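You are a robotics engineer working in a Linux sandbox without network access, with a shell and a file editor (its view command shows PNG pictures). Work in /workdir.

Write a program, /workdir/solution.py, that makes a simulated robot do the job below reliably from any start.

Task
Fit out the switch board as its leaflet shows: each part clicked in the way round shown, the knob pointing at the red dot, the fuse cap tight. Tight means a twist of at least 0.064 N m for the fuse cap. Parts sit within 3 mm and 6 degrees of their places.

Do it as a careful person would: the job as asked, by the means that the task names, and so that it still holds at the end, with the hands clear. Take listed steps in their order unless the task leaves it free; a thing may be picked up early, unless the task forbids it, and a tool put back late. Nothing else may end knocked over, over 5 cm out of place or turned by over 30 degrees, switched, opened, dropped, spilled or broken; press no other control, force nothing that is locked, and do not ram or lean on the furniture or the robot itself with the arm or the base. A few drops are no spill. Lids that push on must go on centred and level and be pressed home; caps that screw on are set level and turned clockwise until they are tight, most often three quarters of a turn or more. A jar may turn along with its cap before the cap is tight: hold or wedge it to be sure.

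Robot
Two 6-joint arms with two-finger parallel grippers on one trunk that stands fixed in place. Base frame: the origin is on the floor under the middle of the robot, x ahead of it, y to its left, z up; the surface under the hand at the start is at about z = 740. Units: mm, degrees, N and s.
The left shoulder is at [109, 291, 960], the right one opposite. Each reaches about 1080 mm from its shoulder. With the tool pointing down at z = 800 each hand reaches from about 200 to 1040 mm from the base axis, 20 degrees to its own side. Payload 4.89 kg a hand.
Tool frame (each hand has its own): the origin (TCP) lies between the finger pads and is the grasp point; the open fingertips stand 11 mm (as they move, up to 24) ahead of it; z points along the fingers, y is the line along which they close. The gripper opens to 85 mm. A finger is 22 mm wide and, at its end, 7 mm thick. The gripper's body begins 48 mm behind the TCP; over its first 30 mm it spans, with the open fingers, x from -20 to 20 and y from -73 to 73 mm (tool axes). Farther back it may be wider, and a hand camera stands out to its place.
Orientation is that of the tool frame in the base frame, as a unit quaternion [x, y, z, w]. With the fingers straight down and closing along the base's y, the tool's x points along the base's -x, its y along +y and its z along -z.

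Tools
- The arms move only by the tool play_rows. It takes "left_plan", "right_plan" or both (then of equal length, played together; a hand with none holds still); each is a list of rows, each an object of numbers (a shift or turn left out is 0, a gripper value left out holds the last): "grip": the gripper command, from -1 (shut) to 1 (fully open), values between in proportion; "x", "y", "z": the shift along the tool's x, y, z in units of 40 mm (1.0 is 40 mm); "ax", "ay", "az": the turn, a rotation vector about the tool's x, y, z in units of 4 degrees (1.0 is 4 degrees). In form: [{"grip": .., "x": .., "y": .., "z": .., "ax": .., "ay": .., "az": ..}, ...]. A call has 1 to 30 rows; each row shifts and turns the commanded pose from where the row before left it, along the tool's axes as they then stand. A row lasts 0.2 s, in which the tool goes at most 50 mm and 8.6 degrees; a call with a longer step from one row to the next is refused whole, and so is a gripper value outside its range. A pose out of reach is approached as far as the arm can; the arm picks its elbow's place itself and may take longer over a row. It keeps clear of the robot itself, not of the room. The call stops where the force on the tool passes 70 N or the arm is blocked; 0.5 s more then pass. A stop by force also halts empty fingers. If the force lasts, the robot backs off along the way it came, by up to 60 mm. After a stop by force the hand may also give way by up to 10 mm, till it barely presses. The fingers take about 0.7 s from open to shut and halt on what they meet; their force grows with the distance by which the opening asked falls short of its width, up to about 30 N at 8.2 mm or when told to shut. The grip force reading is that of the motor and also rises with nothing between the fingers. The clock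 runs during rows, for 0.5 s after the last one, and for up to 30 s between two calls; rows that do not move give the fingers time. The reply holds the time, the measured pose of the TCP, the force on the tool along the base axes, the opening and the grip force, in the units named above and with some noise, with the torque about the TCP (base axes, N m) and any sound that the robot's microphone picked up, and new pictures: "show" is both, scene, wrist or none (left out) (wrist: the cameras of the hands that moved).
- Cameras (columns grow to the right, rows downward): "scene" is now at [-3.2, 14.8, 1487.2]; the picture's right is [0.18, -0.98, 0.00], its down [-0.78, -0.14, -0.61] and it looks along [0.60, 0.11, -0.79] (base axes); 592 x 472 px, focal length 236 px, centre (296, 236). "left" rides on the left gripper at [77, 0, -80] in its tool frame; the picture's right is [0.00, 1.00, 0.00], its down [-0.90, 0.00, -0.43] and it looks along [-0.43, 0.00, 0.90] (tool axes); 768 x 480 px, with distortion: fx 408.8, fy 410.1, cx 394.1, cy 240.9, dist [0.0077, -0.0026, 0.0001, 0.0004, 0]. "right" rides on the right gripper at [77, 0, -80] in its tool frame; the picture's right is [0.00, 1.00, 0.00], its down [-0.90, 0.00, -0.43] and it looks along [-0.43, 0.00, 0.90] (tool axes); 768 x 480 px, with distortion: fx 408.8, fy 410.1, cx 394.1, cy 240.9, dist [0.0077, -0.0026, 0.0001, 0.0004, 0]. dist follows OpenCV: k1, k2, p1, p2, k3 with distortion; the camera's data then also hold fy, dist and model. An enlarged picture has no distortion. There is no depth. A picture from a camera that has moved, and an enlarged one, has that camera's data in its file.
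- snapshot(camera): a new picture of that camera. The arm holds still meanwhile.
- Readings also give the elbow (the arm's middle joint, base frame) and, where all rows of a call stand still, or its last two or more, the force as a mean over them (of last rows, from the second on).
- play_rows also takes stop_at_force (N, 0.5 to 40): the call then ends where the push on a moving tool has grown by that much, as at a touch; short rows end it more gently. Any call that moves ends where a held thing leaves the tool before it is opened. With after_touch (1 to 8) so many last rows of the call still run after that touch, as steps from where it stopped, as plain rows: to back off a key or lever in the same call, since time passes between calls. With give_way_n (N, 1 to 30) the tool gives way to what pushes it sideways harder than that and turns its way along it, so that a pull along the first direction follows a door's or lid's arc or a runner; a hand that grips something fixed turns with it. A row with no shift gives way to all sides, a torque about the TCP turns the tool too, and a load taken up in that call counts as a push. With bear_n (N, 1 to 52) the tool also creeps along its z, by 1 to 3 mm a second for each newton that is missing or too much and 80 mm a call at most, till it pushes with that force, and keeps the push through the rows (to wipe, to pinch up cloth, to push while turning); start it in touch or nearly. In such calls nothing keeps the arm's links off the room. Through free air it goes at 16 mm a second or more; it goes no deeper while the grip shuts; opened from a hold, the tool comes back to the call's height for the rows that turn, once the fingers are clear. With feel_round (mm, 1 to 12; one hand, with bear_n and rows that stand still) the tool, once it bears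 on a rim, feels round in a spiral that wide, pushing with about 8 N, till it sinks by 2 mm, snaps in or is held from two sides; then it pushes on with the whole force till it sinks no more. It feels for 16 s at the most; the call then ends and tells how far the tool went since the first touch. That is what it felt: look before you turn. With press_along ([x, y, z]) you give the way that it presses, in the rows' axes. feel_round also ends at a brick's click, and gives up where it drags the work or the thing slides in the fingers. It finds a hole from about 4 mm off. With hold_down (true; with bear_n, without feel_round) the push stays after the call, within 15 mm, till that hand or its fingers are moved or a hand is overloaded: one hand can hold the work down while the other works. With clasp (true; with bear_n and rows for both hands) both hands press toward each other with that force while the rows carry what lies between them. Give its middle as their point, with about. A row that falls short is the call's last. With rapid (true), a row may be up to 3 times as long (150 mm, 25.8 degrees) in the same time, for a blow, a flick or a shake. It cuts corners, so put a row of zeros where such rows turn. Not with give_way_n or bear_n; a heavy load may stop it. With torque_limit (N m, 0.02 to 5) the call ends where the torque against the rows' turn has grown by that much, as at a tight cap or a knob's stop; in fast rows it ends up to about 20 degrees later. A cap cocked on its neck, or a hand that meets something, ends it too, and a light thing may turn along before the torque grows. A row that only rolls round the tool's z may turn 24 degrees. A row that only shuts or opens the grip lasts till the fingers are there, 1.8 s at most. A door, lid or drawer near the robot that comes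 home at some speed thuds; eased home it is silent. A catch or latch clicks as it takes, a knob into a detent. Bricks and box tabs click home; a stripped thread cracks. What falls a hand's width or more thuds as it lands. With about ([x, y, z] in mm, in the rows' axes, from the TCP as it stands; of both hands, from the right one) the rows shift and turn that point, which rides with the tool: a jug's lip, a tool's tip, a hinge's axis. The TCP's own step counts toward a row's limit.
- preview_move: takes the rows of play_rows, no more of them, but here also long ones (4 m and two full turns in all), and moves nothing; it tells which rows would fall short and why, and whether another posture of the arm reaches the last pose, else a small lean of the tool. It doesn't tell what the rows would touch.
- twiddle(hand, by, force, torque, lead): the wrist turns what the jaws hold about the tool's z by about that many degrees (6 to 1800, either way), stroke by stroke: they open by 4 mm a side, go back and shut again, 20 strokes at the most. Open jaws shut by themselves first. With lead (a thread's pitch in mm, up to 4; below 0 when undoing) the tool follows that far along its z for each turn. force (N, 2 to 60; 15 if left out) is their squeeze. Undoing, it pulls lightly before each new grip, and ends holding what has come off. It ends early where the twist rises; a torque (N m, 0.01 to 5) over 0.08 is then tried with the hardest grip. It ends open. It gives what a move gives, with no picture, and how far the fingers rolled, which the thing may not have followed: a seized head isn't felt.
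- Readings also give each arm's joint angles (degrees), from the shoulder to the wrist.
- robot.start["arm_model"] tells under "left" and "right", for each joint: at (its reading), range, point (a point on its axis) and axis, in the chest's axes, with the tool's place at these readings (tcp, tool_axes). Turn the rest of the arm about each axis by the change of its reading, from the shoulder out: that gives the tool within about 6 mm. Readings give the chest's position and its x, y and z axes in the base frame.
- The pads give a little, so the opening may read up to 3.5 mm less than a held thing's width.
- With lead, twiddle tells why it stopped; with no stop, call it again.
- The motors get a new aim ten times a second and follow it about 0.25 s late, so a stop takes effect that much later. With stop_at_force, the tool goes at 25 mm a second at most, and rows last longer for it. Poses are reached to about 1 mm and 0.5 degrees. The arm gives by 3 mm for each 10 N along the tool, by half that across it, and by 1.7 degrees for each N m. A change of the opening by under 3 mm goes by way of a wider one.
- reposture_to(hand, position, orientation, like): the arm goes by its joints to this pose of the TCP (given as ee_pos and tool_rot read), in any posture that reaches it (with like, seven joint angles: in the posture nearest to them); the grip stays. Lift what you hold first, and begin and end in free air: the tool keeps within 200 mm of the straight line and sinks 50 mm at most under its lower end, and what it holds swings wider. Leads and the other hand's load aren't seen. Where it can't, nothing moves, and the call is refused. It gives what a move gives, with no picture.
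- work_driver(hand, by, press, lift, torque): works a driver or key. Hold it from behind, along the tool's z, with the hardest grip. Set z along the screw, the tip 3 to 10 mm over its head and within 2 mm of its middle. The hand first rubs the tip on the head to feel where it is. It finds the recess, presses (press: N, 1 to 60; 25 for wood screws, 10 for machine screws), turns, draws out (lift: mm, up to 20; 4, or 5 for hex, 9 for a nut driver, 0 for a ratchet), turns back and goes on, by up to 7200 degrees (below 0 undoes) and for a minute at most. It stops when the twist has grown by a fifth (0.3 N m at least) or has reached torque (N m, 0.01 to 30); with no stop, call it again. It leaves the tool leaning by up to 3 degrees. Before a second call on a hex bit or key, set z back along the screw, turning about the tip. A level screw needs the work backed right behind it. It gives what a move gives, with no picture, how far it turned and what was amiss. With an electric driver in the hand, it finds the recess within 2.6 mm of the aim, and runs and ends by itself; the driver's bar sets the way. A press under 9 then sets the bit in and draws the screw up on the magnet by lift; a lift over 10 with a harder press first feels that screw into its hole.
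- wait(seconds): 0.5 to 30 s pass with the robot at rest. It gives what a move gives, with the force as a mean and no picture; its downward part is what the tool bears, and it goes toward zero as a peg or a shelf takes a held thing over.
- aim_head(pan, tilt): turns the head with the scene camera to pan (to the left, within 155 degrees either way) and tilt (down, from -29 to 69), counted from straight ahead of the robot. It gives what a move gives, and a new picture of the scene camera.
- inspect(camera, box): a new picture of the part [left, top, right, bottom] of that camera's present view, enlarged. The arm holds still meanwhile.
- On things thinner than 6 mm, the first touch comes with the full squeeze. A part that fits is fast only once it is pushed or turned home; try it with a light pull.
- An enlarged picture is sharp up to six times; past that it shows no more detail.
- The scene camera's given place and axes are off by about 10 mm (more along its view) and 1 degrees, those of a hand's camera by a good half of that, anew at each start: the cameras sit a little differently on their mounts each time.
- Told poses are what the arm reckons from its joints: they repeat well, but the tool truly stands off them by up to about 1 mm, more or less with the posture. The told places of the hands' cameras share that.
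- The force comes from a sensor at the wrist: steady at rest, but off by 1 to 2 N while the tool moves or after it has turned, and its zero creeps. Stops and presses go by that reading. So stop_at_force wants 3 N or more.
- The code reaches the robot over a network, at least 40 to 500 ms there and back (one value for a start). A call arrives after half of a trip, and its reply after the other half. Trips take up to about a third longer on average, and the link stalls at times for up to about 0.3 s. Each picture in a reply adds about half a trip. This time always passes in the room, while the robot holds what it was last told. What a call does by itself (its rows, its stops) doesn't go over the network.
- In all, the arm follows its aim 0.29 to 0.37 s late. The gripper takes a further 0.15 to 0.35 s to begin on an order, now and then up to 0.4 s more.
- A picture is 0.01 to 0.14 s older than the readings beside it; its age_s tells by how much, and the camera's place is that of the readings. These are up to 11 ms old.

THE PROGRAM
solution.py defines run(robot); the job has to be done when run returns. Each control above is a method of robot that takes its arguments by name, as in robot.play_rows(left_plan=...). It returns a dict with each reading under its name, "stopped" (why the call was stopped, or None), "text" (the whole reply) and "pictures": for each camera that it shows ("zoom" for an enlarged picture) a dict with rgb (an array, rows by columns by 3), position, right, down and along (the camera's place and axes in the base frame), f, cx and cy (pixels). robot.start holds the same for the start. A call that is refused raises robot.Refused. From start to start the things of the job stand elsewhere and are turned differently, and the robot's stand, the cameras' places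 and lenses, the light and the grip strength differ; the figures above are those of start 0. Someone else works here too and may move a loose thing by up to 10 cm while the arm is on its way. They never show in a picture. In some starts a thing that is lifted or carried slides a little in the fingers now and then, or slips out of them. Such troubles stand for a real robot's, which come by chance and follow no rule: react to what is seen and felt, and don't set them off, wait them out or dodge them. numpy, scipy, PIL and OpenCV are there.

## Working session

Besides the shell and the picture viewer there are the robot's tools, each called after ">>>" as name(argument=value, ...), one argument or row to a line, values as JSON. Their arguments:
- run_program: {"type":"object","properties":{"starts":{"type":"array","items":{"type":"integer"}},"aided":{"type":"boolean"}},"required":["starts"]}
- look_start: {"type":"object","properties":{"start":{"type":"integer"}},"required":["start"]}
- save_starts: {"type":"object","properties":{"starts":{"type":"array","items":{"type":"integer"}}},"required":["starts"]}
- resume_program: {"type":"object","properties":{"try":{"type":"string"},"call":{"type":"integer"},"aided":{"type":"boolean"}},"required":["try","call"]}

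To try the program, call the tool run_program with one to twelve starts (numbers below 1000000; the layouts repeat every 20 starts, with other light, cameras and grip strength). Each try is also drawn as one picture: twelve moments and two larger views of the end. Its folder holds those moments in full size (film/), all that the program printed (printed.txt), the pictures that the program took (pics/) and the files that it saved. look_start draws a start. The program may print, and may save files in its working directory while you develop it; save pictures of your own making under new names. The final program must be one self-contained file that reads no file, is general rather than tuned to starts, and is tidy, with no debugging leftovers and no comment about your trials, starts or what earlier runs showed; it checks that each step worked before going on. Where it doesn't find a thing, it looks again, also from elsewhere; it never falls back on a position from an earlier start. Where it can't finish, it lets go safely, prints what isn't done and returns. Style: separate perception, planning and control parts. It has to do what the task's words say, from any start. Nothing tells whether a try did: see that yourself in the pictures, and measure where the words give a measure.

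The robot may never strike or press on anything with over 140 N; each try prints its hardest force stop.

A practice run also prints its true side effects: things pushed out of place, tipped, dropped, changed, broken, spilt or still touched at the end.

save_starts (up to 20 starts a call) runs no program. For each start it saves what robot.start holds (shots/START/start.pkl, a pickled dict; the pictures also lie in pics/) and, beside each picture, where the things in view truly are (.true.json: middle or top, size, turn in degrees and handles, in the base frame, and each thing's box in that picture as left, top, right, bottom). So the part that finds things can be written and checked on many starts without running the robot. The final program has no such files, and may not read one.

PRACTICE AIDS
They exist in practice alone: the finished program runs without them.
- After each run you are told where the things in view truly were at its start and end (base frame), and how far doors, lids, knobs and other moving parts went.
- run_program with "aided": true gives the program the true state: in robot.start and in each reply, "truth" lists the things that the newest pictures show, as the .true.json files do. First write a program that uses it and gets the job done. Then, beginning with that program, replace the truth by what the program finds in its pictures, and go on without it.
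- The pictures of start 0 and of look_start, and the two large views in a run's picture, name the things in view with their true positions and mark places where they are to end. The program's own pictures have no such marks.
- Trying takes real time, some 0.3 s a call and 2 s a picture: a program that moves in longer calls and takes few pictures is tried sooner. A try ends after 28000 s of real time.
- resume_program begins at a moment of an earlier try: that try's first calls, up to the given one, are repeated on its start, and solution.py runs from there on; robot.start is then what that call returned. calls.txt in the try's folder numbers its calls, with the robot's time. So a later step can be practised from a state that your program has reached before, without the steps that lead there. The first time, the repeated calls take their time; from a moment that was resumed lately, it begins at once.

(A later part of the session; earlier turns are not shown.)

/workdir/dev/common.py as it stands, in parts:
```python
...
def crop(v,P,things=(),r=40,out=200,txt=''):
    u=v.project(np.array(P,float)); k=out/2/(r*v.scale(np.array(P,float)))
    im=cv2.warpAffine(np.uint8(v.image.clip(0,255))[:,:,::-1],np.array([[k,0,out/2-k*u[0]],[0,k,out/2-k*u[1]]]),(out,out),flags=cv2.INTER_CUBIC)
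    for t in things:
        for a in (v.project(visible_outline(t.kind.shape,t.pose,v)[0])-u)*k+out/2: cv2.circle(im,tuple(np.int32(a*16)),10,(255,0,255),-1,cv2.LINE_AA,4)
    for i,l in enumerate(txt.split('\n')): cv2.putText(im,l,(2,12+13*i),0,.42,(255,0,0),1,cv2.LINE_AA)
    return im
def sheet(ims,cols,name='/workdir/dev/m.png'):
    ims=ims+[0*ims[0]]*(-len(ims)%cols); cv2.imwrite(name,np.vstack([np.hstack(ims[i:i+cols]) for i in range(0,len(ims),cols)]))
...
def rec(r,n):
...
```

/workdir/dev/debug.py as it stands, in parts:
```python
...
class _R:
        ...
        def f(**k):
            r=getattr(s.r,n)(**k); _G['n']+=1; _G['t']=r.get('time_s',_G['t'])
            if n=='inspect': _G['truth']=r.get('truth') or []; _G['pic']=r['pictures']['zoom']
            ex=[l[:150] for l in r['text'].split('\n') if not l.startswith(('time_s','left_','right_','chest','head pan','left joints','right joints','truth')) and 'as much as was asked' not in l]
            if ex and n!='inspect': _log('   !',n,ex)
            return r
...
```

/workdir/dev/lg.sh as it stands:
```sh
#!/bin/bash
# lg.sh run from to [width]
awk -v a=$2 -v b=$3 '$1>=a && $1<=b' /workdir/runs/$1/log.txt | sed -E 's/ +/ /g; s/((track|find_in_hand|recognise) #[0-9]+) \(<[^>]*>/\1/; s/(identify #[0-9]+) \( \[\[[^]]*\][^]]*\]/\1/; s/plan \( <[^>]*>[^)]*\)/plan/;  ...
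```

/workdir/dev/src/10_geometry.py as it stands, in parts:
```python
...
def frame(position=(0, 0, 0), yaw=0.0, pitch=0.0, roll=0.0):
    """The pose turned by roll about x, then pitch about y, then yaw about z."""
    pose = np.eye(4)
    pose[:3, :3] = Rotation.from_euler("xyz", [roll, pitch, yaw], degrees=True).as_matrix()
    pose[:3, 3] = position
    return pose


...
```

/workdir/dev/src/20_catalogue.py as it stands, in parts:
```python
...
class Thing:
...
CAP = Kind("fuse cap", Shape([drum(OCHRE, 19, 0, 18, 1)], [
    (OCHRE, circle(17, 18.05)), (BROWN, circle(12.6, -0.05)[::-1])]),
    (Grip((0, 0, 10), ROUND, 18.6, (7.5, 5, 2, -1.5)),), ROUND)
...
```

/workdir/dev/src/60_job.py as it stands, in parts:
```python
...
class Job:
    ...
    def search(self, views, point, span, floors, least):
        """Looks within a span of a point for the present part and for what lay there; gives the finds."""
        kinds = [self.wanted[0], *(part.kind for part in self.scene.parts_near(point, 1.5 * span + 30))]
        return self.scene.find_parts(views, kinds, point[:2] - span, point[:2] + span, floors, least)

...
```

```bash
cd /workdir && dev/lg.sh 024_start47 0 85 200 | grep -v -E "find_(tr|pl|pa)" | sed -E 's/\(v[0-9 v]*\)//'; cat > dev/t16.py <<'P'
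exec(open('/workdir/dev/common.py').read())
ims=[]
a=rec('024_start42',79)
t=Thing(CAP,frame((627,-296,762),0,180))
for v in a[1]: ims.append(crop(v,(628,-296,753),[],25,300)); 
ims.append(crop(v,(628,-296,753),[t],25,300))
print([f(CAP.shape,t.pose,a[1]) for f in (support,discord,likeness,clutter)])
a=rec('024_start47',152)
t=Thing(CAP,frame((644.3,-49.3,758)))
for v in a[1]: ims.append(crop(v,(644,-49,765),[t,a[0].board],35,300))
a=rec('024_start42',67); ims.append(crop(a[1][0],(628,-116,781),[],160,300))
a=rec('024_start47',150); ims+=[crop(v,(692,43,782),[],70,300) for v in rec('024_start47',int(open('/workdir/runs/024_start47/log.txt').read().split('DROP 10 21')[1].split('find_parts #')[1].split()[0]))[1]]
sheet(ims,4)
P
python3 dev/t16.py
```

```text
34 calibrate #1 (  <P [720.2 74.1 740. ] y-91.5 t0.0 s1.00> 24) -> <P [723.3 70.3 740. ] y-91.6 t0.0 s0.94> [-3.5 1.9 -6.7] [-0.4 -0.1 0.1] lev 0.0 cpu3.3
36 feel (L [[723.3 70.3 812.8] y61.3 t0.0] 5) -> True at [0.3 0.1 8.3] [-0.3 -0. 0. ] F[-0.1, -0.1, 1.0] 
36 calibrate #2 (  <P [723.3 70.3 740. ] y-91.6 t0.0 s0.94> 8) -> <P [723.2 70.3 740. ] y-91.6 t0.0 s0.94> [-3.6 2.1 -7. ] [-0.4 -0.1 0. ] lev -0.3 
49 calibrate #3 (  <P [696.3 63.5 740. ] y-90.6 t0.0 s1.00> 24) -> <P [693.6 67.3 740. ] y-91.0 t0.0 s0.45> [-3.3 -3.6 3.8] [0.2 0.4 0.4] lev 0.0 cpu2.7
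51 feel (R [[693.6 67.3 812.8] y83.8 t0.0] 5) -> True at [0.5 0.7 8. ] [ 0.2 -0. -0.1] F[-0.7, 0.0, 1.2] 
51 calibrate #4 (  <P [693.6 67.3 740. ] y-91.0 t0.0 s0.45> 8) -> <P [693.6 67.3 740. ] y-91.0 t0.0 s0.45> [-3.3 -3.6 3.8] [0.2 0.4 0.4] lev 0.0 
51 >> fit_part ( light switch)
51 plan -> (T(light switch s1 w45 o57 [[723.7 260.1 781.9] y-90.1 t0.0] [[759.8 125.6 830.4] y-91.6 t0.0]) True) 
54 recognise #8 v23) -> <light switch [723.2 260. 744. ] y-90.1 t0.0 s0.80> TRUE light switch d[-0.8 0. -0. ] y-90.0 t0 chkTrue 
54 plan -> (T(light switch s1 w45 o57 [[723.2 260. 781.9] y-90.1 t0.0] [[759.8 125.6 830.4] y-91.6 t0.0]) True) 
56 feel (L [[723.2 260. 781.9] y-90.1 t0.0] 5) -> False at [-0.3 0.6 0.5] [-0.1 -0.1 -0. ] F[-0.2, -0.4, 0.1] 
57 grasp (L <light switch [-0.6 0. 38.4] y0.0 t180.0 s1.00> 45) -> None 44.9 
61 find_in_hand #9 v25) -> <light switch [-0.9 -0.6 39.5] y0.2 t179.7 s0.84> slid [-0.3 -0.5 1.1] [ 0.3 -0. 0.2] TRUE light switch d[-0.4 0.3 0. ] y-91.0 t0 
61 track #10 ) -> <P [711.7 67.8 740. ] y-91.0 t0.0 s0.44> TRUE P d[18.7 -0.2 0.5] y-91.0 t0 
61 aim ( L light switch) -> [[748.2 124.3 814.5] y-90.8 t0.3] 
64 feel (L [[748.2 124.3 811.5] y-90.8 t0.3] 6) -> True at [ 0. 0.3 24.1] [0.1 0.2 0.2] F[-0.1, 0.0, 0.5] 
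65 feel (L [[748.2 124.3 811.5] y-90.8 t0.3] 10) -> True at [ 0.1 0.2 24.1] [0.1 0.1 0.2] F[0.3, -0.1, 1.2] 
68 find_in_hand #11 v27) -> <light switch [-0.7 -0.8 39.8] y0.4 t179.6 s0.88> slid [ 0.1 -0.2 0.3] [0. 0.3 0.2] TRUE light switch d[-1.3 -0.5 -0.7] y-91.0 t0 
68 track #12 ) -> <P [700.1 68. 740. ] y-90.9 t0.0 s0.43> TRUE P d[ 7.1 -0. 0.5] y-91.0 t0 
68 aim ( L light switch) -> [[736.5 124.6 814.8] y-90.5 t0.4] 
71 feel (L [[737.9 124.6 811.8] y-90.5 t0.4] 6) -> True at [ 0.5 0. 23.8] [-0.1 0.1 -0.1] F[0.5, 0.1, 0.3] 
72 feel (L [[737.9 124.6 811.8] y-90.5 t0.4] 10) -> True at [ 0.5 -0.1 23.8] [-0.1 -0.1 -0.1] F[-0.5, -0.4, 1.2] 
75 find_in_hand #13 v29) -> <light switch [-1. -0.5 39.3] y0.5 t179.6 s0.90> slid [-0.3 0.2 -0.4] [-0.2 0.1 0.1] TRUE light switch d[-0.4 -1. -0.8] y-90.0 t1 
75 track #14 ) -> <P [692.9 67.8 739.9] y-91.1 t0.0 s0.85> TRUE P d[-0.1 -0.2 0.4] y-91.0 t0 
75 aim ( L light switch) -> [[729.4 124.7 814.3] y-90.6 t0.4] 
78 feel (L [[729.4 126.1 811.3] y-90.6 t0.4] 6) -> True at [ 0.2 -0.8 22.9] [-0.3 0. -0.3] F[-0.1, -2.5, 0.9] 
79 feel (L [[729.4 126.1 811.3] y-90.6 t0.4] 10) -> True at [ 0.2 -0.9 22.9] [-0.4 -0.1 -0.1] F[0.0, -1.7, 0.7] 
82 find_in_hand #15 v31) -> <light switch [-1.3 -0.7 40.3] y0.2 t179.5 s0.91> slid [-0.4 -0.2 1. ] [ 0. 0.1 -0.3] TRUE light switch d[-1.4 -0.4 -1.3] y-91.0 t0 
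82 track #16 ) -> <P [692.6 67.9 739.9] y-91.1 t0.0 s0.84> TRUE P d[-0.4 -0. 0.4] y-91.0 t0 
82 aim ( L light switch) -> [[729.4 125.2 815.2] y-90.9 t0.5] 
85 feel (L [[728. 125.2 812.2] y-90.9 t0.5] 6) -> True at [ 0.9 -0.8 8.1] [-0.1 -0.2 0.3] F[0.4, -0.2, -1.6] 
[np.float64(0.5688824227616), np.float64(0.5294969137529796), 0.5, np.float64(0.0670607654571097)]
```

View /workdir/dev/m.png

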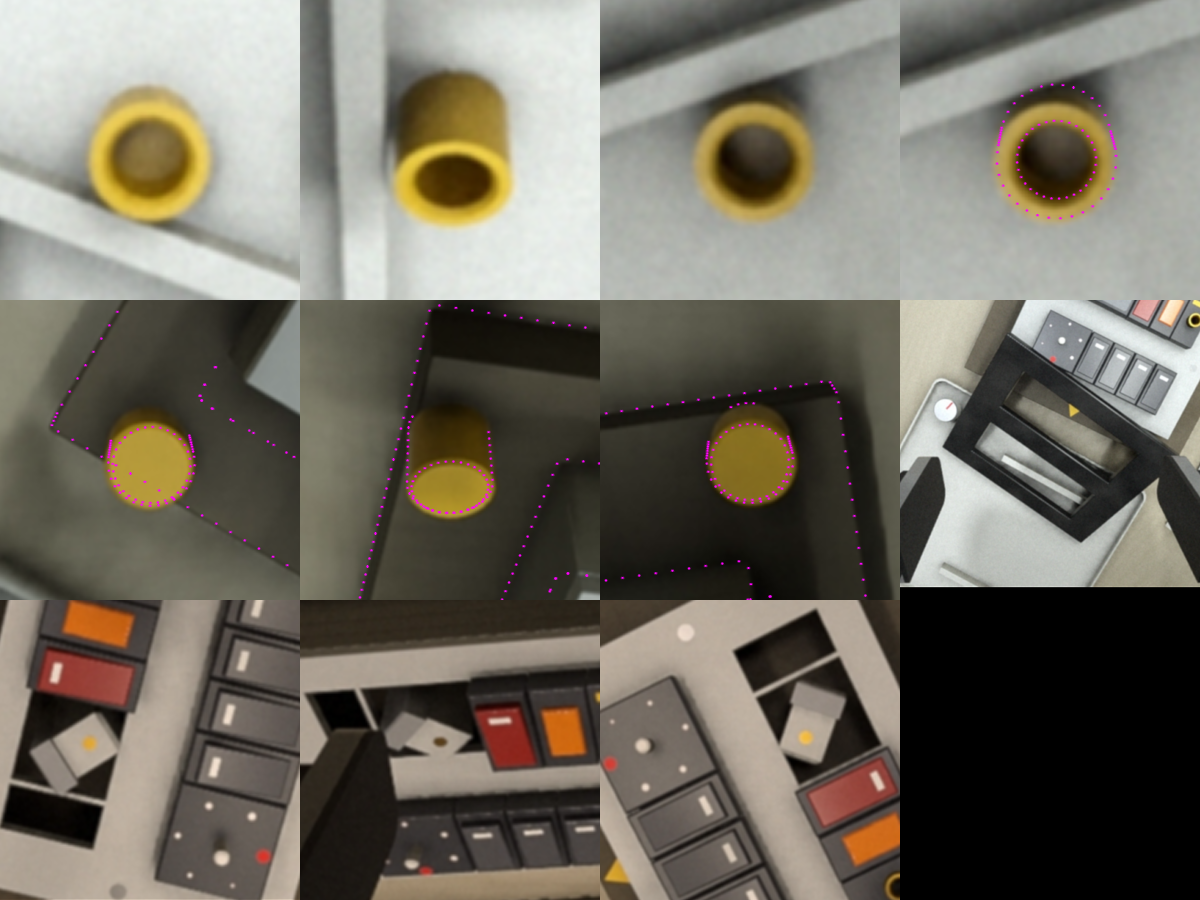

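```bash
cd /workdir && dev/lg.sh 024_start40 556 592 200 | grep -v -E "plan|find_pa|>>"; dev/lg.sh 024_start45 540 559 200| grep -v -E "plan|find_pa|>>"; cat > dev/st.py <<'P'
import glob,re,sys,numpy as np,collections
D=collections.defaultdict(list)
for pat in sys.argv[1:]:
  for d in sorted(glob.glob(f'/workdir/runs/{pat}*')):
    step=''
    for l in open(d+'/log.txt'):
        if '>> fit_part' in l: step=l.split('(')[1].strip()[:-1].strip()
        if m:=re.search(r' track #.*-> <.* s(-?[\d.]+)>',l): D['track',step].append(float(m[1]))
        if m:=re.search(r' find_in_hand #.*-> <.* s(-?[\d.]+)>',l): D['hand',step].append(float(m[1]))
        if m:=re.search(r' recognise #.*-> <.* s(-?[\d.]+)>',l): D['recog',step].append(float(m[1]))
        if m:=re.search(r' press .*-> (-?[\d.]+)',l): D['proud',step].append(float(m[1]))
for s in dict.fromkeys(k[1] for k in D): print(f'{s:15s}',*[f"{k} {np.percentile(D[k,s] or [0],[0,10,50,100]).round(2)}" for k in ('track','hand','recog','proud')])
P
python3 dev/st.py 022 023 024_start4[0125]
```

```text
556 recognise #90 v129) -> <regulator knob [ 418.8 -157.5 740. ] y-142.6 t0.0 s1.01> TRUE regulator knob d[-0.2 -1.5 0.5] y-144.0 t0 chkTrue 
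558 feel (R [[ 418.8 -157.5 765.8] y67.4 t0.0] 5) -> False at [ 0.1 -0.1 0.1] [-0.3 -0.2 0.2] F[-0.7, 0.8, 0.5] 
559 grasp (R <regulator knob [-0. 0. 25.9] y-150.0 t180.0 s1.00> 26.90) -> None 26.8 
563 find_in_hand #91 v131) -> <regulator knob [ 0. -0.2 24.8] y-148.9 t179.0 s0.94> slid [ 0.1 -0.1 -1.1] [ 0.1 -1. 1.1] TRUE regulator knob d[-0.4 -0.7 0.4] y173.0 t1 
563 track #92 (v130 v131)) -> <P [549.1 67.9 740. ] y-185.7 t0.0 s0.78> TRUE P d[ 0.1 -0.1 16.1] y174.0 t0 
563 aim ( R regulator knob) -> [[501.2 37.9 832.1] y25.5 t1.0] 
566 feel (R [[501.2 37.9 829.1] y25.5 t1.0] 6) -> True at [ 0.1 0.3 10.8] [-0.1 -0. 0.2] F[0.5, 0.0, 0.2] 
567 feel (R [[501.2 37.9 829.1] y25.5 t1.0] 10) -> True at [ 0.1 0.2 10. ] [-0.1 -0. 0.1] F[-0.7, 0.5, 0.3] 
570 find_in_hand #93 v133) -> <regulator knob [ 0.6 -0.1 24.3] y-148.9 t176.6 s0.93> slid [-0. 0. -0.5] [0. 4.4 0. ] TRUE regulator knob d[-0.2 -1.2 0.7] y173.0 t5 
570 track #94 (v132 v133)) -> <P [549.1 67.8 740. ] y-185.7 t0.0 s0.77> TRUE P d[ 0.1 -0.1 16.1] y174.0 t0 
570 aim ( R regulator knob) -> [[500.1 37.2 831.6] y25.5 t3.4] 
573 feel (R [[501.5 37.2 828.6] y25.5 t3.4] 6) -> True at [-0.4 -0.2 11.6] [-0.3 0.3 -0.3] F[-0.4, -0.6, 0.3] 
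574 feel (R [[501.5 37.2 828.6] y25.5 t3.4] 10) -> True at [0.5 0.5 8.6] [ 0.2 -0.2 0.2] F[-1.1, 0.2, 0.2] 
577 find_in_hand #95 v135) -> <regulator knob [ 1.1 0. 25.3] y-145.8 t173.2 s0.57> slid [0.1 0.1 1. ] [-0.1 3.4 3.2] TRUE regulator knob d[-0.5 -0.7 -1.2] y169.0 t21 
577 track #96 (v134 v135)) -> <P [549.1 67.8 740. ] y-185.7 t0.0 s0.77> TRUE P d[ 0.1 -0.2 16.1] y174.0 t0 
577 aim ( R regulator knob) -> [[499.1 36.6 832.5] y28.7 t6.8] 
580 feel (R [[499.1 38. 829.5] y28.7 t6.8] 6) -> True at [ 0.4 -1.1 4.9] [ 0.1 0.1 -0. ] F[0.4, 0.8, 1.9] 
585 ! play_rows ['heard: snap']
585 feel (R [[500.8 37.5 840.1] y24.3 t0.0] 12.00) -> True at [-0.1 0.2 5.7] [-0. -0.2 0. ] F[0.7, 0.3, 0.3] 
586 press ( R regulator knob) -> -0.32 
590 track #97 (v136 v137)) -> <P [549.1 67.6 740. ] y-185.7 t0.0 s0.74> TRUE P d[ 0.1 -0.4 16.1] y174.0 t0 
590 identify #98 (v137)) -> <regulator knob [500.6 37.1 807.3] y-182.4 t0.0 s0.68> TRUE regulator knob d[-0.4 -0.8 -0.2] y177.0 t0 
590 check_pointer ( R regulator knob) -> None 
592 END 14 12 0 cpu 154
540 grasp (R <regulator knob [ 0.3 -0. 26.2] y75.0 t180.0 s1.00> 26.90) -> None 26.5 
544 find_in_hand #88 v130) -> <regulator knob [ 0.1 0.2 24.9] y74.6 t179.6 s0.90> slid [-0.2 0.2 -1.3] [ 0. -0.4 -0.4] TRUE regulator knob d[0.3 1.6 1. ] y-178.0 t0 
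544 track #89 (v129 v130)) -> <P [693. 26.2 739.9] y-178.7 t0.0 s0.68> TRUE P d[-1. 0.2 16. ] y-179.0 t0 
544 aim ( R regulator knob) -> [[648.6 -9.9 832.1] y-104.1 t0.4] 
547 feel (R [[648.6 -9.9 829.1] y-104.1 t0.4] 6) -> True at [ 0.7 0.5 10.7] [ 0.1 -0.1 -0.3] F[1.6, 0.7, -0.7] 
548 ! play_rows ['heard: snap, pop']
548 feel (R [[648.6 -9.9 829.1] y-104.1 t0.4] 10) -> True at [0.4 0.4 4.2] [ 0.4 -0.2 0.5] F[0.0, 0.1, -0.1] 
553 ! play_rows ['heard: snap']
553 feel (R [[648.8 -9.8 840. ] y-103.7 t0.0] 12.00) -> True at [0.8 0.4 5.7] [ 0.2 -0.3 -0.5] F[0.7, 0.3, 0.9] 
554 press ( R regulator knob) -> -0.31 
558 track #90 (v131 v132)) -> <P [693.9 26.3 739.9] y-178.8 t0.0 s0.71> TRUE P d[-0.1 0.3 16. ] y-179.0 t0 
558 identify #91 (v132)) -> <regulator knob [649.7 -9.5 807.2] y-178.5 t0.0 s0.92> TRUE regulator knob d[-0.3 0.5 -0.3] y-178.0 t0 
558 check_pointer ( R regulator knob) -> None 
559 END 14 13 1 cpu 134
light switch    track [0.81 0.86 0.89 0.96] hand [0.8  0.82 0.87 0.95] recog [0.78 0.85 1.01 1.11] proud [-2.01 -1.77 -1.48 -0.97]
fan regulator   track [0.79 0.82 0.86 0.9 ] hand [0.87 0.88 0.92 0.95] recog [0.79 0.91 0.97 1.02] proud [-0.66 -0.58 -0.4   0.04]
indicator lamp  track [0.77 0.77 0.81 0.88] hand [0.84 0.87 0.91 0.95] recog [0.86 0.93 1.06 1.11] proud [-0.72 -0.56 -0.22  0.27]
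fuse holder     track [0.74 0.77 0.81 0.9 ] hand [0.5  0.81 0.87 0.91] recog [0.49 0.62 0.81 0.89] proud [-0.67 -0.44 -0.13  0.24]
power switch    track [0.72 0.81 0.85 0.89] hand [0.8  0.82 0.9  0.93] recog [0.86 0.91 0.97 1.04] proud [-1.8  -1.65 -1.47 -1.14]
blank module    track [0.66 0.76 0.8  0.89] hand [0.8  0.83 0.88 0.94] recog [0.74 0.77 0.8  0.86] proud [-0.37 -0.24 -0.07  0.38]
socket module   track [0.67 0.71 0.81 0.89] hand [0.87 0.89 0.93 0.95] recog [0.86 0.97 1.06 1.17] proud [-0.39 -0.15 -0.05  0.32]
face plate      track [0.62 0.73 0.78 0.85] hand [0.73 0.77 0.81 0.89] recog [0.71 0.75 0.82 0.83] proud [-0.41 -0.21 -0.05  0.28]
fuse            track [0.59 0.66 0.71 0.76] hand [0.66 0.7  0.78 0.82] recog [0.55 0.57 0.59 0.63] proud [-0.44 -0.32 -0.24  0.02]
fuse cap        track [0.52 0.68 0.73 0.81] hand [0.85 0.86 0.87 0.9 ] recog [0.66 0.67 0.68 0.7 ] proud [-0.19 -0.16  0.08  0.35]
regulator knob  track [0.58 0.63 0.73 0.82] hand [0.57 0.88 0.91 0.94] recog [0.9  0.95 1.03 1.07] proud [-0.56 -0.48 -0.23 -0.05]
```

```bash
cd /workdir; ls dev dev/src; wc -l dev/src/*; cat dev/build.sh dev/ed.py; cat dev/src/10_* dev/src/20_*
```

```text
dev:
build.sh
common.py
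debug.py
dims.py
drops.py
ed.py
lg.sh
lib0.py
lib1.py
m.png
m1.png
m2.png
m20.png
m22.png
m30.png
mos.py
o1.txt
o2.txt
scenes0.png
scenes1.png
sl.py
src
st.py
sum.py
sum.txt
sv.py
t1.py
t10.py
t11.py
t12.py
t13.py
t14.py
t15.py
t16.py
t2.py
t3.py
t4.py
t5.py
t6.py
t7.py
t8.py
t9.py
vis0.py

dev/src:
10_geometry.py
20_catalogue.py
30_perception.py
40_planning.py
50_control.py
60_job.py
  228 dev/src/10_geometry.py
  219 dev/src/20_catalogue.py
  710 dev/src/30_perception.py
  264 dev/src/40_planning.py
  166 dev/src/50_control.py
  432 dev/src/60_job.py
 2019 total
#!/bin/bash
# build.sh [extra files...]  : joins dev/src into solution.py
cd /workdir
python3 - "$@" <<'P'
import glob,sys
s='\n\n'.join(open(f).read() for f in sorted(glob.glob('dev/src/*.py')))
for f in sys.argv[1:]: s+=open(f).read()
compile(s,'solution.py','exec'); open('solution.py','w').write(s); print(len(s.splitlines()),'lines')
P
import glob
def rep(a,b,n=1):
    hits=[f for f in sorted(glob.glob('/workdir/dev/src/*.py'))+['/workdir/dev/debug.py'] if a in open(f).read()]
    assert len(hits)==1,(hits,a[:70])
    s=open(hits[0]).read(); assert n==0 or s.count(a)==n,(s.count(a),a[:70])
    open(hits[0],'w').write(s.replace(a,b))
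def between(a,b,new):
    """replace from the start of a up to (not including) b"""
    hits=[f for f in sorted(glob.glob('/workdir/dev/src/*.py')) if a in open(f).read()]
    assert len(hits)==1,(hits,a[:70])
    s=open(hits[0]).read(); assert s.count(a)==1,(s.count(a),a); i=s.index(a); j=s.index(b,i+1) if b else len(s)
    open(hits[0],'w').write(s[:i]+new+s[j:])
"""Fits out the switch board in the order of its leaflet.

The file has five parts: geometry and the catalogue of shapes, perception,
planning, control, and the job that ties them together.  Lengths are in mm,
angles in degrees, and poses are 4 x 4 matrices in the base frame.
"""
import contextlib
import functools
import itertools
import re
from dataclasses import dataclass

import cv2
import numpy as np
from scipy import ndimage
from scipy.optimize import least_squares
from scipy.spatial import cKDTree
from scipy.spatial.transform import Rotation

# =============================================================================
# Geometry
# =============================================================================

UP = np.array([0.0, 0.0, 1.0])


def frame(position=(0, 0, 0), yaw=0.0, pitch=0.0, roll=0.0):
    """The pose turned by roll about x, then pitch about y, then yaw about z."""
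    pose = np.eye(4)
    pose[:3, :3] = Rotation.from_euler("xyz", [roll, pitch, yaw], degrees=True).as_matrix()
    pose[:3, 3] = position
    return pose


def shift(x=0.0, y=0.0, z=0.0):
    pose = np.eye(4)
    pose[:3, 3] = x, y, z
    return pose


def motion(step, pivot=(0, 0, 0)):
    """A shift (step[:3]) and a turn (rotation vector step[3:]) about a pivot."""
    pose = np.eye(4)
    pose[:3, :3] = cv2.Rodrigues(np.radians(np.asarray(step[3:], float)))[0]
    pose[:3, 3] = np.add(step[:3], pivot) - pose[:3, :3] @ pivot
    return pose


def inverse(pose):
    return np.linalg.inv(pose)


def carry(pose, points):
    return np.asarray(points, float) @ pose[:3, :3].T + pose[:3, 3]


def unit(vectors):
    return vectors / np.maximum(np.linalg.norm(vectors, axis=-1, keepdims=True), 1e-9)


def wrap(angle):
    return (angle + 180.0) % 360.0 - 180.0


def bearing(vector):
    return np.degrees(np.arctan2(vector[1], vector[0]))


def angle_between(a, b):
    return np.degrees(np.arccos(np.clip(unit(a) @ unit(b), -1, 1)))


def turn_of(pose):
    return Rotation.from_matrix(pose[:3, :3]).as_rotvec(degrees=True)


def apart(a, b):
    """The distance and the angle between two poses."""
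    return np.linalg.norm(a[:3, 3] - b[:3, 3]), np.linalg.norm(turn_of(inverse(a) @ b))


def rectangle(width, length, z, x=0.0, y=0.0):
    corners = np.array([[1, -1, 0], [1, 1, 0], [-1, 1, 0], [-1, -1, 0]])
    return corners * [width / 2, length / 2, 0] + [x, y, z]


def circle(diameter, z, x=0.0, y=0.0):
    angles = np.linspace(0, 2 * np.pi, 32 if diameter > 10 else 16, endpoint=False)
    return np.c_[np.cos(angles), np.sin(angles), 0 * angles] * diameter / 2 + [x, y, z]


def normal_of(polygon):
    return unit(np.cross(polygon, np.roll(polygon, -1, 0)).sum(0))


def along_edge(a, b, spacing):
    count = max(1, int(round(np.linalg.norm(b - a) / spacing)))
    return a + ((np.arange(count) + 0.5) / count)[:, None] * (b - a)


class Solid:
    """A convex body of one colour, lofted through rings from bottom to top."""

    def __init__(self, colour, *rings):
        self.colour, self.rings = colour, rings
        self.corners = np.vstack(rings)
        n = len(rings[0])
        self.faces = [list(range(n))[::-1], list(range(len(self.corners) - n, len(self.corners)))]
        for low in range(0, len(self.corners) - n, n):
            self.faces += [[low + i, low + (i + 1) % n, low + n + (i + 1) % n, low + n + i]
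                           for i in range(n)]
        self.normals = np.array([normal_of(self.corners[face]) for face in self.faces])
        self.offsets = (self.corners @ self.normals.T).max(0)

    def moved(self, pose):
        return Solid(self.colour, *(carry(pose, ring) for ring in self.rings))

    def distance(self, points):
        """How far points are outside, at the least; negative inside."""
        return (points @ self.normals.T - self.offsets).max(-1)

    def joins(self, other):
        """Whether two solids of one colour come so near that they may merge."""
        return (self.colour == other.colour and (self.corners.min(0) <= other.corners.max(0)).all()
                and (other.corners.min(0) <= self.corners.max(0)).all())

    def hides(self, points, eye):
        """Which points the solid hides from an eye."""
        outside = points @ self.normals.T - self.offsets + 0.03
        rate = (eye - points) @ self.normals.T
        crossing = -outside / np.where(np.abs(rate) < 1e-9, 1e-9, rate)
        enters = np.where(rate < 0, crossing, 0).max(1)
        leaves = np.where(rate >= 0, crossing, 1).min(1)
        return enters < leaves

    def edges(self):
        """Each edge's ends and the normals of the two faces that meet there."""
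        owner = {(a, b): normal for face, normal in zip(self.faces, self.normals)
                 for a, b in zip(face, face[1:] + face[:1])}
        return [(self.corners[a], self.corners[b], normal, owner[b, a])
                for (a, b), normal in owner.items() if a < b]


def block(colour, width, length, low, high, x=0.0, y=0.0):
    return Solid(colour, rectangle(width, length, low, x, y), rectangle(width, length, high, x, y))


class Shape:
    """Solids with flat marks (colour, polygon), sampled along edges and over faces."""

    def __init__(self, solids, marks=(), spacing=2.0):
        self.solids, self.marks = solids, marks
        self.corners = np.vstack([solid.corners for solid in solids])
        self.middle = (self.corners.min(0) + self.corners.max(0)) / 2
        self.height = self.corners[:, 2].max()
        self.radius = np.linalg.norm(self.corners - self.middle, axis=1).max()
        self._sample_edges(spacing)
        self._sample_faces(1.5 * spacing)

    def _sample_edges(self, spacing):
        rows = []

        def add(a, b, left, right, twins=()):
            points = along_edge(a, b, spacing)
            length = np.linalg.norm(b - a) / len(points)
            for twin, side in itertools.product(twins, (0.3, -0.3)):
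                points = points[twin.distance(points + side * (left - right)) > 0]
            rows.extend(np.r_[point, unit(b - a), left, right, length] for point in points)

        for solid in self.solids:
            twins = [other for other in self.solids if other is not solid and other.joins(solid)]
            for edge in solid.edges():
                add(*edge, twins)
        for _, polygon in self.marks:
            normal = normal_of(polygon)
            for a, b in zip(polygon, np.roll(polygon, -1, 0)):
                add(a, b, normal, -normal)
        rows = np.array(rows)
        self.points, self.tangents, self.left, self.right = np.split(rows[:, :12], 4, axis=1)
        self.lengths = rows[:, 12]

    def _sample_faces(self, spacing):
        def depth(points, polygon):
            inward = unit(np.cross(normal_of(polygon), np.roll(polygon, -1, 0) - polygon))
            return (points @ inward.T - (polygon * inward).sum(1)).min(1)

        def spots(polygon, step, margin):
            centre, across = polygon.mean(0), unit(polygon[1] - polygon[0])
            reach = np.linalg.norm(polygon - centre, axis=1).max() // step
            u, v = np.mgrid[-reach:reach + 1, -reach:reach + 1].reshape(2, -1, 1) * step
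            points = centre + u * across + v * np.cross(normal_of(polygon), across)
            return points[depth(points, polygon) > margin]

        rows = []
        for solid in self.solids:
            for face, normal in zip(solid.faces, solid.normals):
                points = spots(solid.corners[face], spacing, 0.55)
                for _, polygon in self.marks:
                    if normal_of(polygon) @ normal > 0.99:
                        points = points[depth(points, polygon) < -0.8]
                rows.extend(np.r_[point, normal, solid.colour] for point in points)
        for index, (colour, polygon) in enumerate(self.marks):
            small = np.ptp(polygon, axis=0).max() < 18
            points = spots(polygon, 0.9 if small else spacing, 0.55)
            for _, later in self.marks[index + 1:]:
                if normal_of(later) @ normal_of(polygon) > 0.99:
                    points = points[depth(points, later) < -0.8]
            rows.extend(np.r_[point, normal_of(polygon), colour] for point in points)
        self.spots, self.spot_normals, self.spot_colours = np.split(np.array(rows), 3, axis=1)

    def distance(self, points):
        return np.min([solid.distance(points) for solid in self.solids], axis=0)

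    def hides(self, points, eye):
        return np.any([solid.hides(points, eye) for solid in self.solids], axis=0)

    def outline(self, eye):
        """Indices of the edge samples on silhouettes and marks that an eye sees."""
        sight = eye - self.points
        index = np.flatnonzero(((sight * self.left).sum(1) > 0) != ((sight * self.right).sum(1) > 0))
        return index[~self.hides(self.points[index], eye)]

    def surface(self, eye):
        """Indices of the face samples that an eye sees well."""
        index = np.flatnonzero((unit(eye - self.spots) * self.spot_normals).sum(1) > 0.25)
        return index[~self.hides(self.spots[index], eye)]


# =============================================================================
# Catalogue: what the things look like, and where the leaflet puts them
# =============================================================================

BLACK, DARK, SLATE, GREY = (35, 35, 35), (75, 75, 77), (128, 128, 130), (168, 169, 172)
PALE, WHITE, METAL, BROWN = (205, 205, 200), (235, 235, 232), (150, 150, 148), (85, 72, 55)
RED, ORANGE, YELLOW = (175, 62, 56), (235, 135, 38), (225, 185, 45)
OCHRE, BRASS = (190, 152, 36), (190, 145, 40)

TABLE = 740.0
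MODULE_HEIGHT, MODULE_SUNK = 32.0, 22.0     # a module sinks into its slot up to its head
PANEL_HEIGHT, SLOT_PITCH, ROW = 57.0, 22.5, 35.0
PLATE_HEIGHT, PLATE_BAR = 9.0, 23.6
TRAY_FLOOR, TRAY_RIM = 4.0, 14.0
FUSE_STAND = shift(0, -95, TRAY_FLOOR)      # in the frame of its tray
ROUND = tuple(range(0, 360, 15))


@dataclass
class Grip:
    """A way to hold a thing."""
    point: tuple            # what lies between the pads
    yaws: tuple             # 0 closes along the thing's y
    width: float
    depths: tuple           # how far the fingertips may pass the point, best first
    cost: float = 0.0


@dataclass(eq=False)
class Kind:
    """A sort of thing.  Its frame has the origin under its middle and z up."""
    name: str
    shape: Shape
    grips: tuple = ()
    turns: tuple = (0,)     # the turns about z that leave it the same


@dataclass(eq=False)
class Thing:
    kind: Kind
    pose: np.ndarray
    score: float = 1.0
    checked: bool = False   # seen from close by

    @property
    def middle(self):
        return carry(self.pose, self.kind.shape.middle)

    @property
    def tilt(self):
        return angle_between(self.pose[:3, 2], UP)

    def moved(self, pose):
        return Thing(self.kind, pose @ self.pose)

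    def distance(self, points):
        return self.kind.shape.distance(carry(inverse(self.pose), points))

    def hides(self, points, eye):
        back = inverse(self.pose)
        return self.kind.shape.hides(carry(back, points), carry(back, eye))


def bevelled(colour, width, length, low, high, bevel, tilt=np.eye(4)):
    """A block with a bevel round its top, which may slope."""
    brim = carry(shift(z=high) @ tilt, rectangle(width, length, -bevel))
    top = carry(shift(z=high) @ tilt, rectangle(width - 2 * bevel, length - 2 * bevel, 0))
    return Solid(colour, brim * [1, 1, 0] + [0, 0, low], brim, top)


def drum(colour, diameter, low, high, bevel=0.0):
    rings = [circle(diameter, low), circle(diameter, high - bevel)]
    return Solid(colour, *rings, *([circle(diameter - 2 * bevel, high)] if bevel else []))


def module(name, units, solids=(), marks=(), turns=(0,), colour=DARK, bevel=1.0):
    width = units * SLOT_PITCH - 0.5
    body = Solid(PALE, rectangle(width - 6.5, 36, 0), rectangle(width - 2.5, 40, 2),
                 rectangle(width - 2.5, 40, MODULE_SUNK))
    head = bevelled(colour, width, 45, MODULE_SUNK, MODULE_HEIGHT, bevel)
    screws = [(BRASS, carry(frame((0, side * 20.1, 11), roll=-side * 90), circle(6, 0)))
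              for side in (1, -1)]
    depths = (11, 7, 4, 1)
    grips = (Grip((0, 0, 27), (0, 180), 45, depths), Grip((0, 0, 11), (0, 180), 40, depths[1:], cost=5),
             *(Grip((0, y, 27), (90, 270), width, depths, cost=3 + abs(y) / 6) for y in (-12, 0, 12)))
    return Kind(name, Shape([body, head, *solids], [*screws, *marks]), grips, turns)


def rocker_module(name, colour):
    tilt = frame(roll=-4.5)
    bar = carry(shift(z=34.75) @ tilt, rectangle(8, 3, 0, y=-11.75))
    return module(name, 1, [bevelled(colour, 17, 36, 31.9, 34.65, 0.8, tilt)], [(WHITE, bar)])


def regulator_module():
    dots = [(RED, 90, 5.6), (WHITE, 30, 1.6), (WHITE, -30, 2.0), (WHITE, -90, 2.5),
            (WHITE, -150, 3.0), (WHITE, 150, 3.4)]
    return module("fan regulator", 2, [drum(METAL, 6.2, 32, 41, 1)],
                  [(colour, carry(frame(yaw=angle), circle(size, 32.1, x=18)))
                   for colour, angle, size in dots])


def socket_module():
    holes = [(7.8, 0, 11), (4.6, 9.4, -1), (4.6, -9.4, -1), (5.6, 9.4, -10), (5.6, -9.4, -10)]
    return module("socket module", 2, marks=[(SLATE, rectangle(38.7, 39, 32.1))]
                  + [(BLACK, circle(size, 32.15, x, y)) for size, x, y in holes])


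def plate_shape():
    rim = 80 - 2 * ROW + PLATE_BAR / 2
    return Shape([block(BLACK, 200, PLATE_BAR, 0, PLATE_HEIGHT)]
                 + [block(BLACK, 200, rim, 0, PLATE_HEIGHT, y=s * (80 - rim / 2)) for s in (1, -1)]
                 + [block(BLACK, 32, 160, 0, PLATE_HEIGHT, x=s * 84) for s in (1, -1)], spacing=4)


def tray_shape(width, fittings=()):
    walls = [block(WHITE, width, 4, 0, TRAY_RIM, y=s * 138) for s in (1, -1)]
    walls += [block(WHITE, 4, 280, 0, TRAY_RIM, x=s * (width / 2 - 2)) for s in (1, -1)]
    return Shape([block(WHITE, width, 280, 0, TRAY_FLOOR), *walls, *fittings], spacing=6)


def leaflet_shape():
    """A sheet of four by three pictures that leans back on a stand."""
    sheet = frame((0, -96.5, 1), roll=62)
    board = Solid(WHITE, *(carry(sheet, rectangle(420, 300, z, y=150)) for z in (-2, 0)))
    stand = Solid(GREY, rectangle(400, 180, 0, y=6), rectangle(400, 2, 200, y=16))
    cells = [(WHITE, carry(sheet, rectangle(100.5, 85, 0.1, x, y)))
             for x in (-152, -50.7, 50.7, 152) for y in (50, 136, 222)]
    return Shape([board, stand], cells, spacing=20)


SWITCH = rocker_module("light switch", DARK)
POWER = rocker_module("power switch", RED)
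HOLDER = module("fuse holder", 1, [drum(BRASS, 12.1, 32, 38)], bevel=0.4, marks=[
    (YELLOW, rectangle(15.8, 4.2, 32.1, y=-16.5)), (BLACK, circle(8, 38.05))])
LAMP = module("indicator lamp", 1, [bevelled(ORANGE, 14, 26, 31.9, 34, 1)], turns=(0, 180))
BLANK = module("blank module", 1, turns=(0, 180), colour=GREY)
REGULATOR, SOCKET = regulator_module(), socket_module()
NARROW, WIDE = (SWITCH, POWER, HOLDER, LAMP, BLANK), (REGULATOR, SOCKET)

PLATE = Kind("face plate", plate_shape(), tuple(
    Grip((x, 0, 7), (0, 180), PLATE_BAR, (9.5, 6, 4, 2), abs(x) / 9) for x in (0, 36, -36)), (0, 180))
FUSE = Kind("fuse", Shape([drum(METAL, 6.3, 0, 6), drum(PALE, 6.1, 6, 26), drum(METAL, 6.3, 26, 32, 0.5)],
                          [(METAL, circle(5.3, 32.05))], spacing=1),
            (Grip((0, 0, 24), ROUND, 6.2, (8, 5, 2.2)),), ROUND)
CAP = Kind("fuse cap", Shape([drum(OCHRE, 19, 0, 18, 1)], [
    (OCHRE, circle(17, 18.05)), (BROWN, circle(12.6, -0.05)[::-1])]),
    (Grip((0, 0, 10), ROUND, 18.6, (7.5, 5, 2, -1.5)),), ROUND)
KNOB = Kind("regulator knob", Shape([drum(METAL, 26.8, 0, 15, 1)], [
    (PALE, circle(24.7, 15.05)), (RED, rectangle(2.2, 10.2, 15.2, y=7)),
    (SLATE, circle(8.8, -0.05)[::-1])]), (Grip((0, 0, 9), ROUND, 26.9, (7, 4.5, 1.5, -2)),))

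MODULE_TRAY = Kind("module tray", tray_shape(240), turns=(0, 180))
PLATE_TRAY = Kind("plate tray", tray_shape(250, [
    block(WHITE, 8, 138, 0, 16, -78, 40), block(WHITE, 8, 138, 0, 16, 78, 40),
    block(WHITE, 22, 22, 0, 17, 0, -95)]))
LEAFLET = Kind("leaflet", leaflet_shape())
TABLE_TOP = Kind("table", Shape([block(PALE, 2400, 2400, -40, 0)], spacing=400))
WALL = Kind("wall", Shape([block(PALE, 400, 2400, 0, 1000, x=300)], spacing=400))  # from the leaflet

# The leaflet's steps 2 to 6 as (kind, column, row), with the panel's arrow along +y.
SLOTS = [(SWITCH, -2.5, 1), (SWITCH, -1.5, 1), (SWITCH, -0.5, 1), (SWITCH, 0.5, 1),
         (REGULATOR, 2, 1), (LAMP, -1.5, -1), (HOLDER, -2.5, -1), (POWER, -0.5, -1),
         (BLANK, 2.5, -1), (SOCKET, 1, -1)]


@dataclass(eq=False)
class Step:
    """The fitting of one part."""
    kind: Kind
    seat: np.ndarray        # its pose in the frame of the panel
    mouth: float            # how far above its seat it begins to enter
    caught: float           # how far above its seat it may be let go
    force: float            # with which it is pressed home
    clicks: bool = True


def leaflet_steps():
    steps = [Step(kind, shift(column * SLOT_PITCH, row * ROW, PANEL_HEIGHT - MODULE_SUNK),
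                  mouth=MODULE_SUNK, caught=17.5, force=22) for kind, column, row in SLOTS]
    seats = {step.kind: step.seat for step in steps}
    return steps + [
        Step(PLATE, shift(z=PANEL_HEIGHT), mouth=18, caught=19, force=15),
        Step(FUSE, seats[HOLDER] @ shift(z=14), mouth=24, caught=19, force=5, clicks=False),
        Step(CAP, seats[HOLDER] @ shift(z=35.2), mouth=3, caught=4, force=5, clicks=False),
        Step(KNOB, seats[REGULATOR] @ shift(z=32.3), mouth=9, caught=5, force=12)]


STEPS = leaflet_steps()


@functools.lru_cache(maxsize=None)
def board_after(count):
    """The panel with the parts of the first steps on it."""
    solids = [block(BROWN, 260, 200, 0, 18), block(PALE, 186, 146, 18, PANEL_HEIGHT)]
    marks = [(YELLOW, np.array([[-9, 82, 18.1], [9, 82, 18.1], [0, 96, 18.1]]))]
    marks += [(BLACK, rectangle(SLOT_PITCH * (1 + (kind in WIDE)) - 2.3, 40.7, PANEL_HEIGHT + 0.05,
                                column * SLOT_PITCH, row * ROW)) for kind, column, row in SLOTS[count:]]
    for step in STEPS[:count]:
        solids += [solid.moved(step.seat) for solid in step.kind.shape.solids]
        marks += [(colour, carry(step.seat, polygon)) for colour, polygon in step.kind.shape.marks]
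    return Kind("mounting panel", Shape(solids, marks, spacing=4))


def fingertip_reach(opening):
    """How far the fingertips stand ahead of the TCP."""
    return np.interp(opening, [0, 6, 20, 30, 45, 60, 70, 85],
                     [23.8, 24.1, 24.1, 23.6, 21.9, 18.9, 16.3, 11.0])


def finger_solids(opening):
    """Pads, fingers and links in the tool frame."""
    tip, solids = fingertip_reach(opening), []
    for side in (1, -1):
        for width, inner, outer, front, back in ((22.4, -0.2, 7.4, 0, 38), (16, 0, 14.5, 5, 40),
                                                 (28, 0, 24, 38, 50), (36, 0, 36, 44, 75)):
            solids.append(block(BLACK, width, outer - inner, tip - back, tip - front,
                                y=side * (opening + inner + outer) / 2))
    return solids
```

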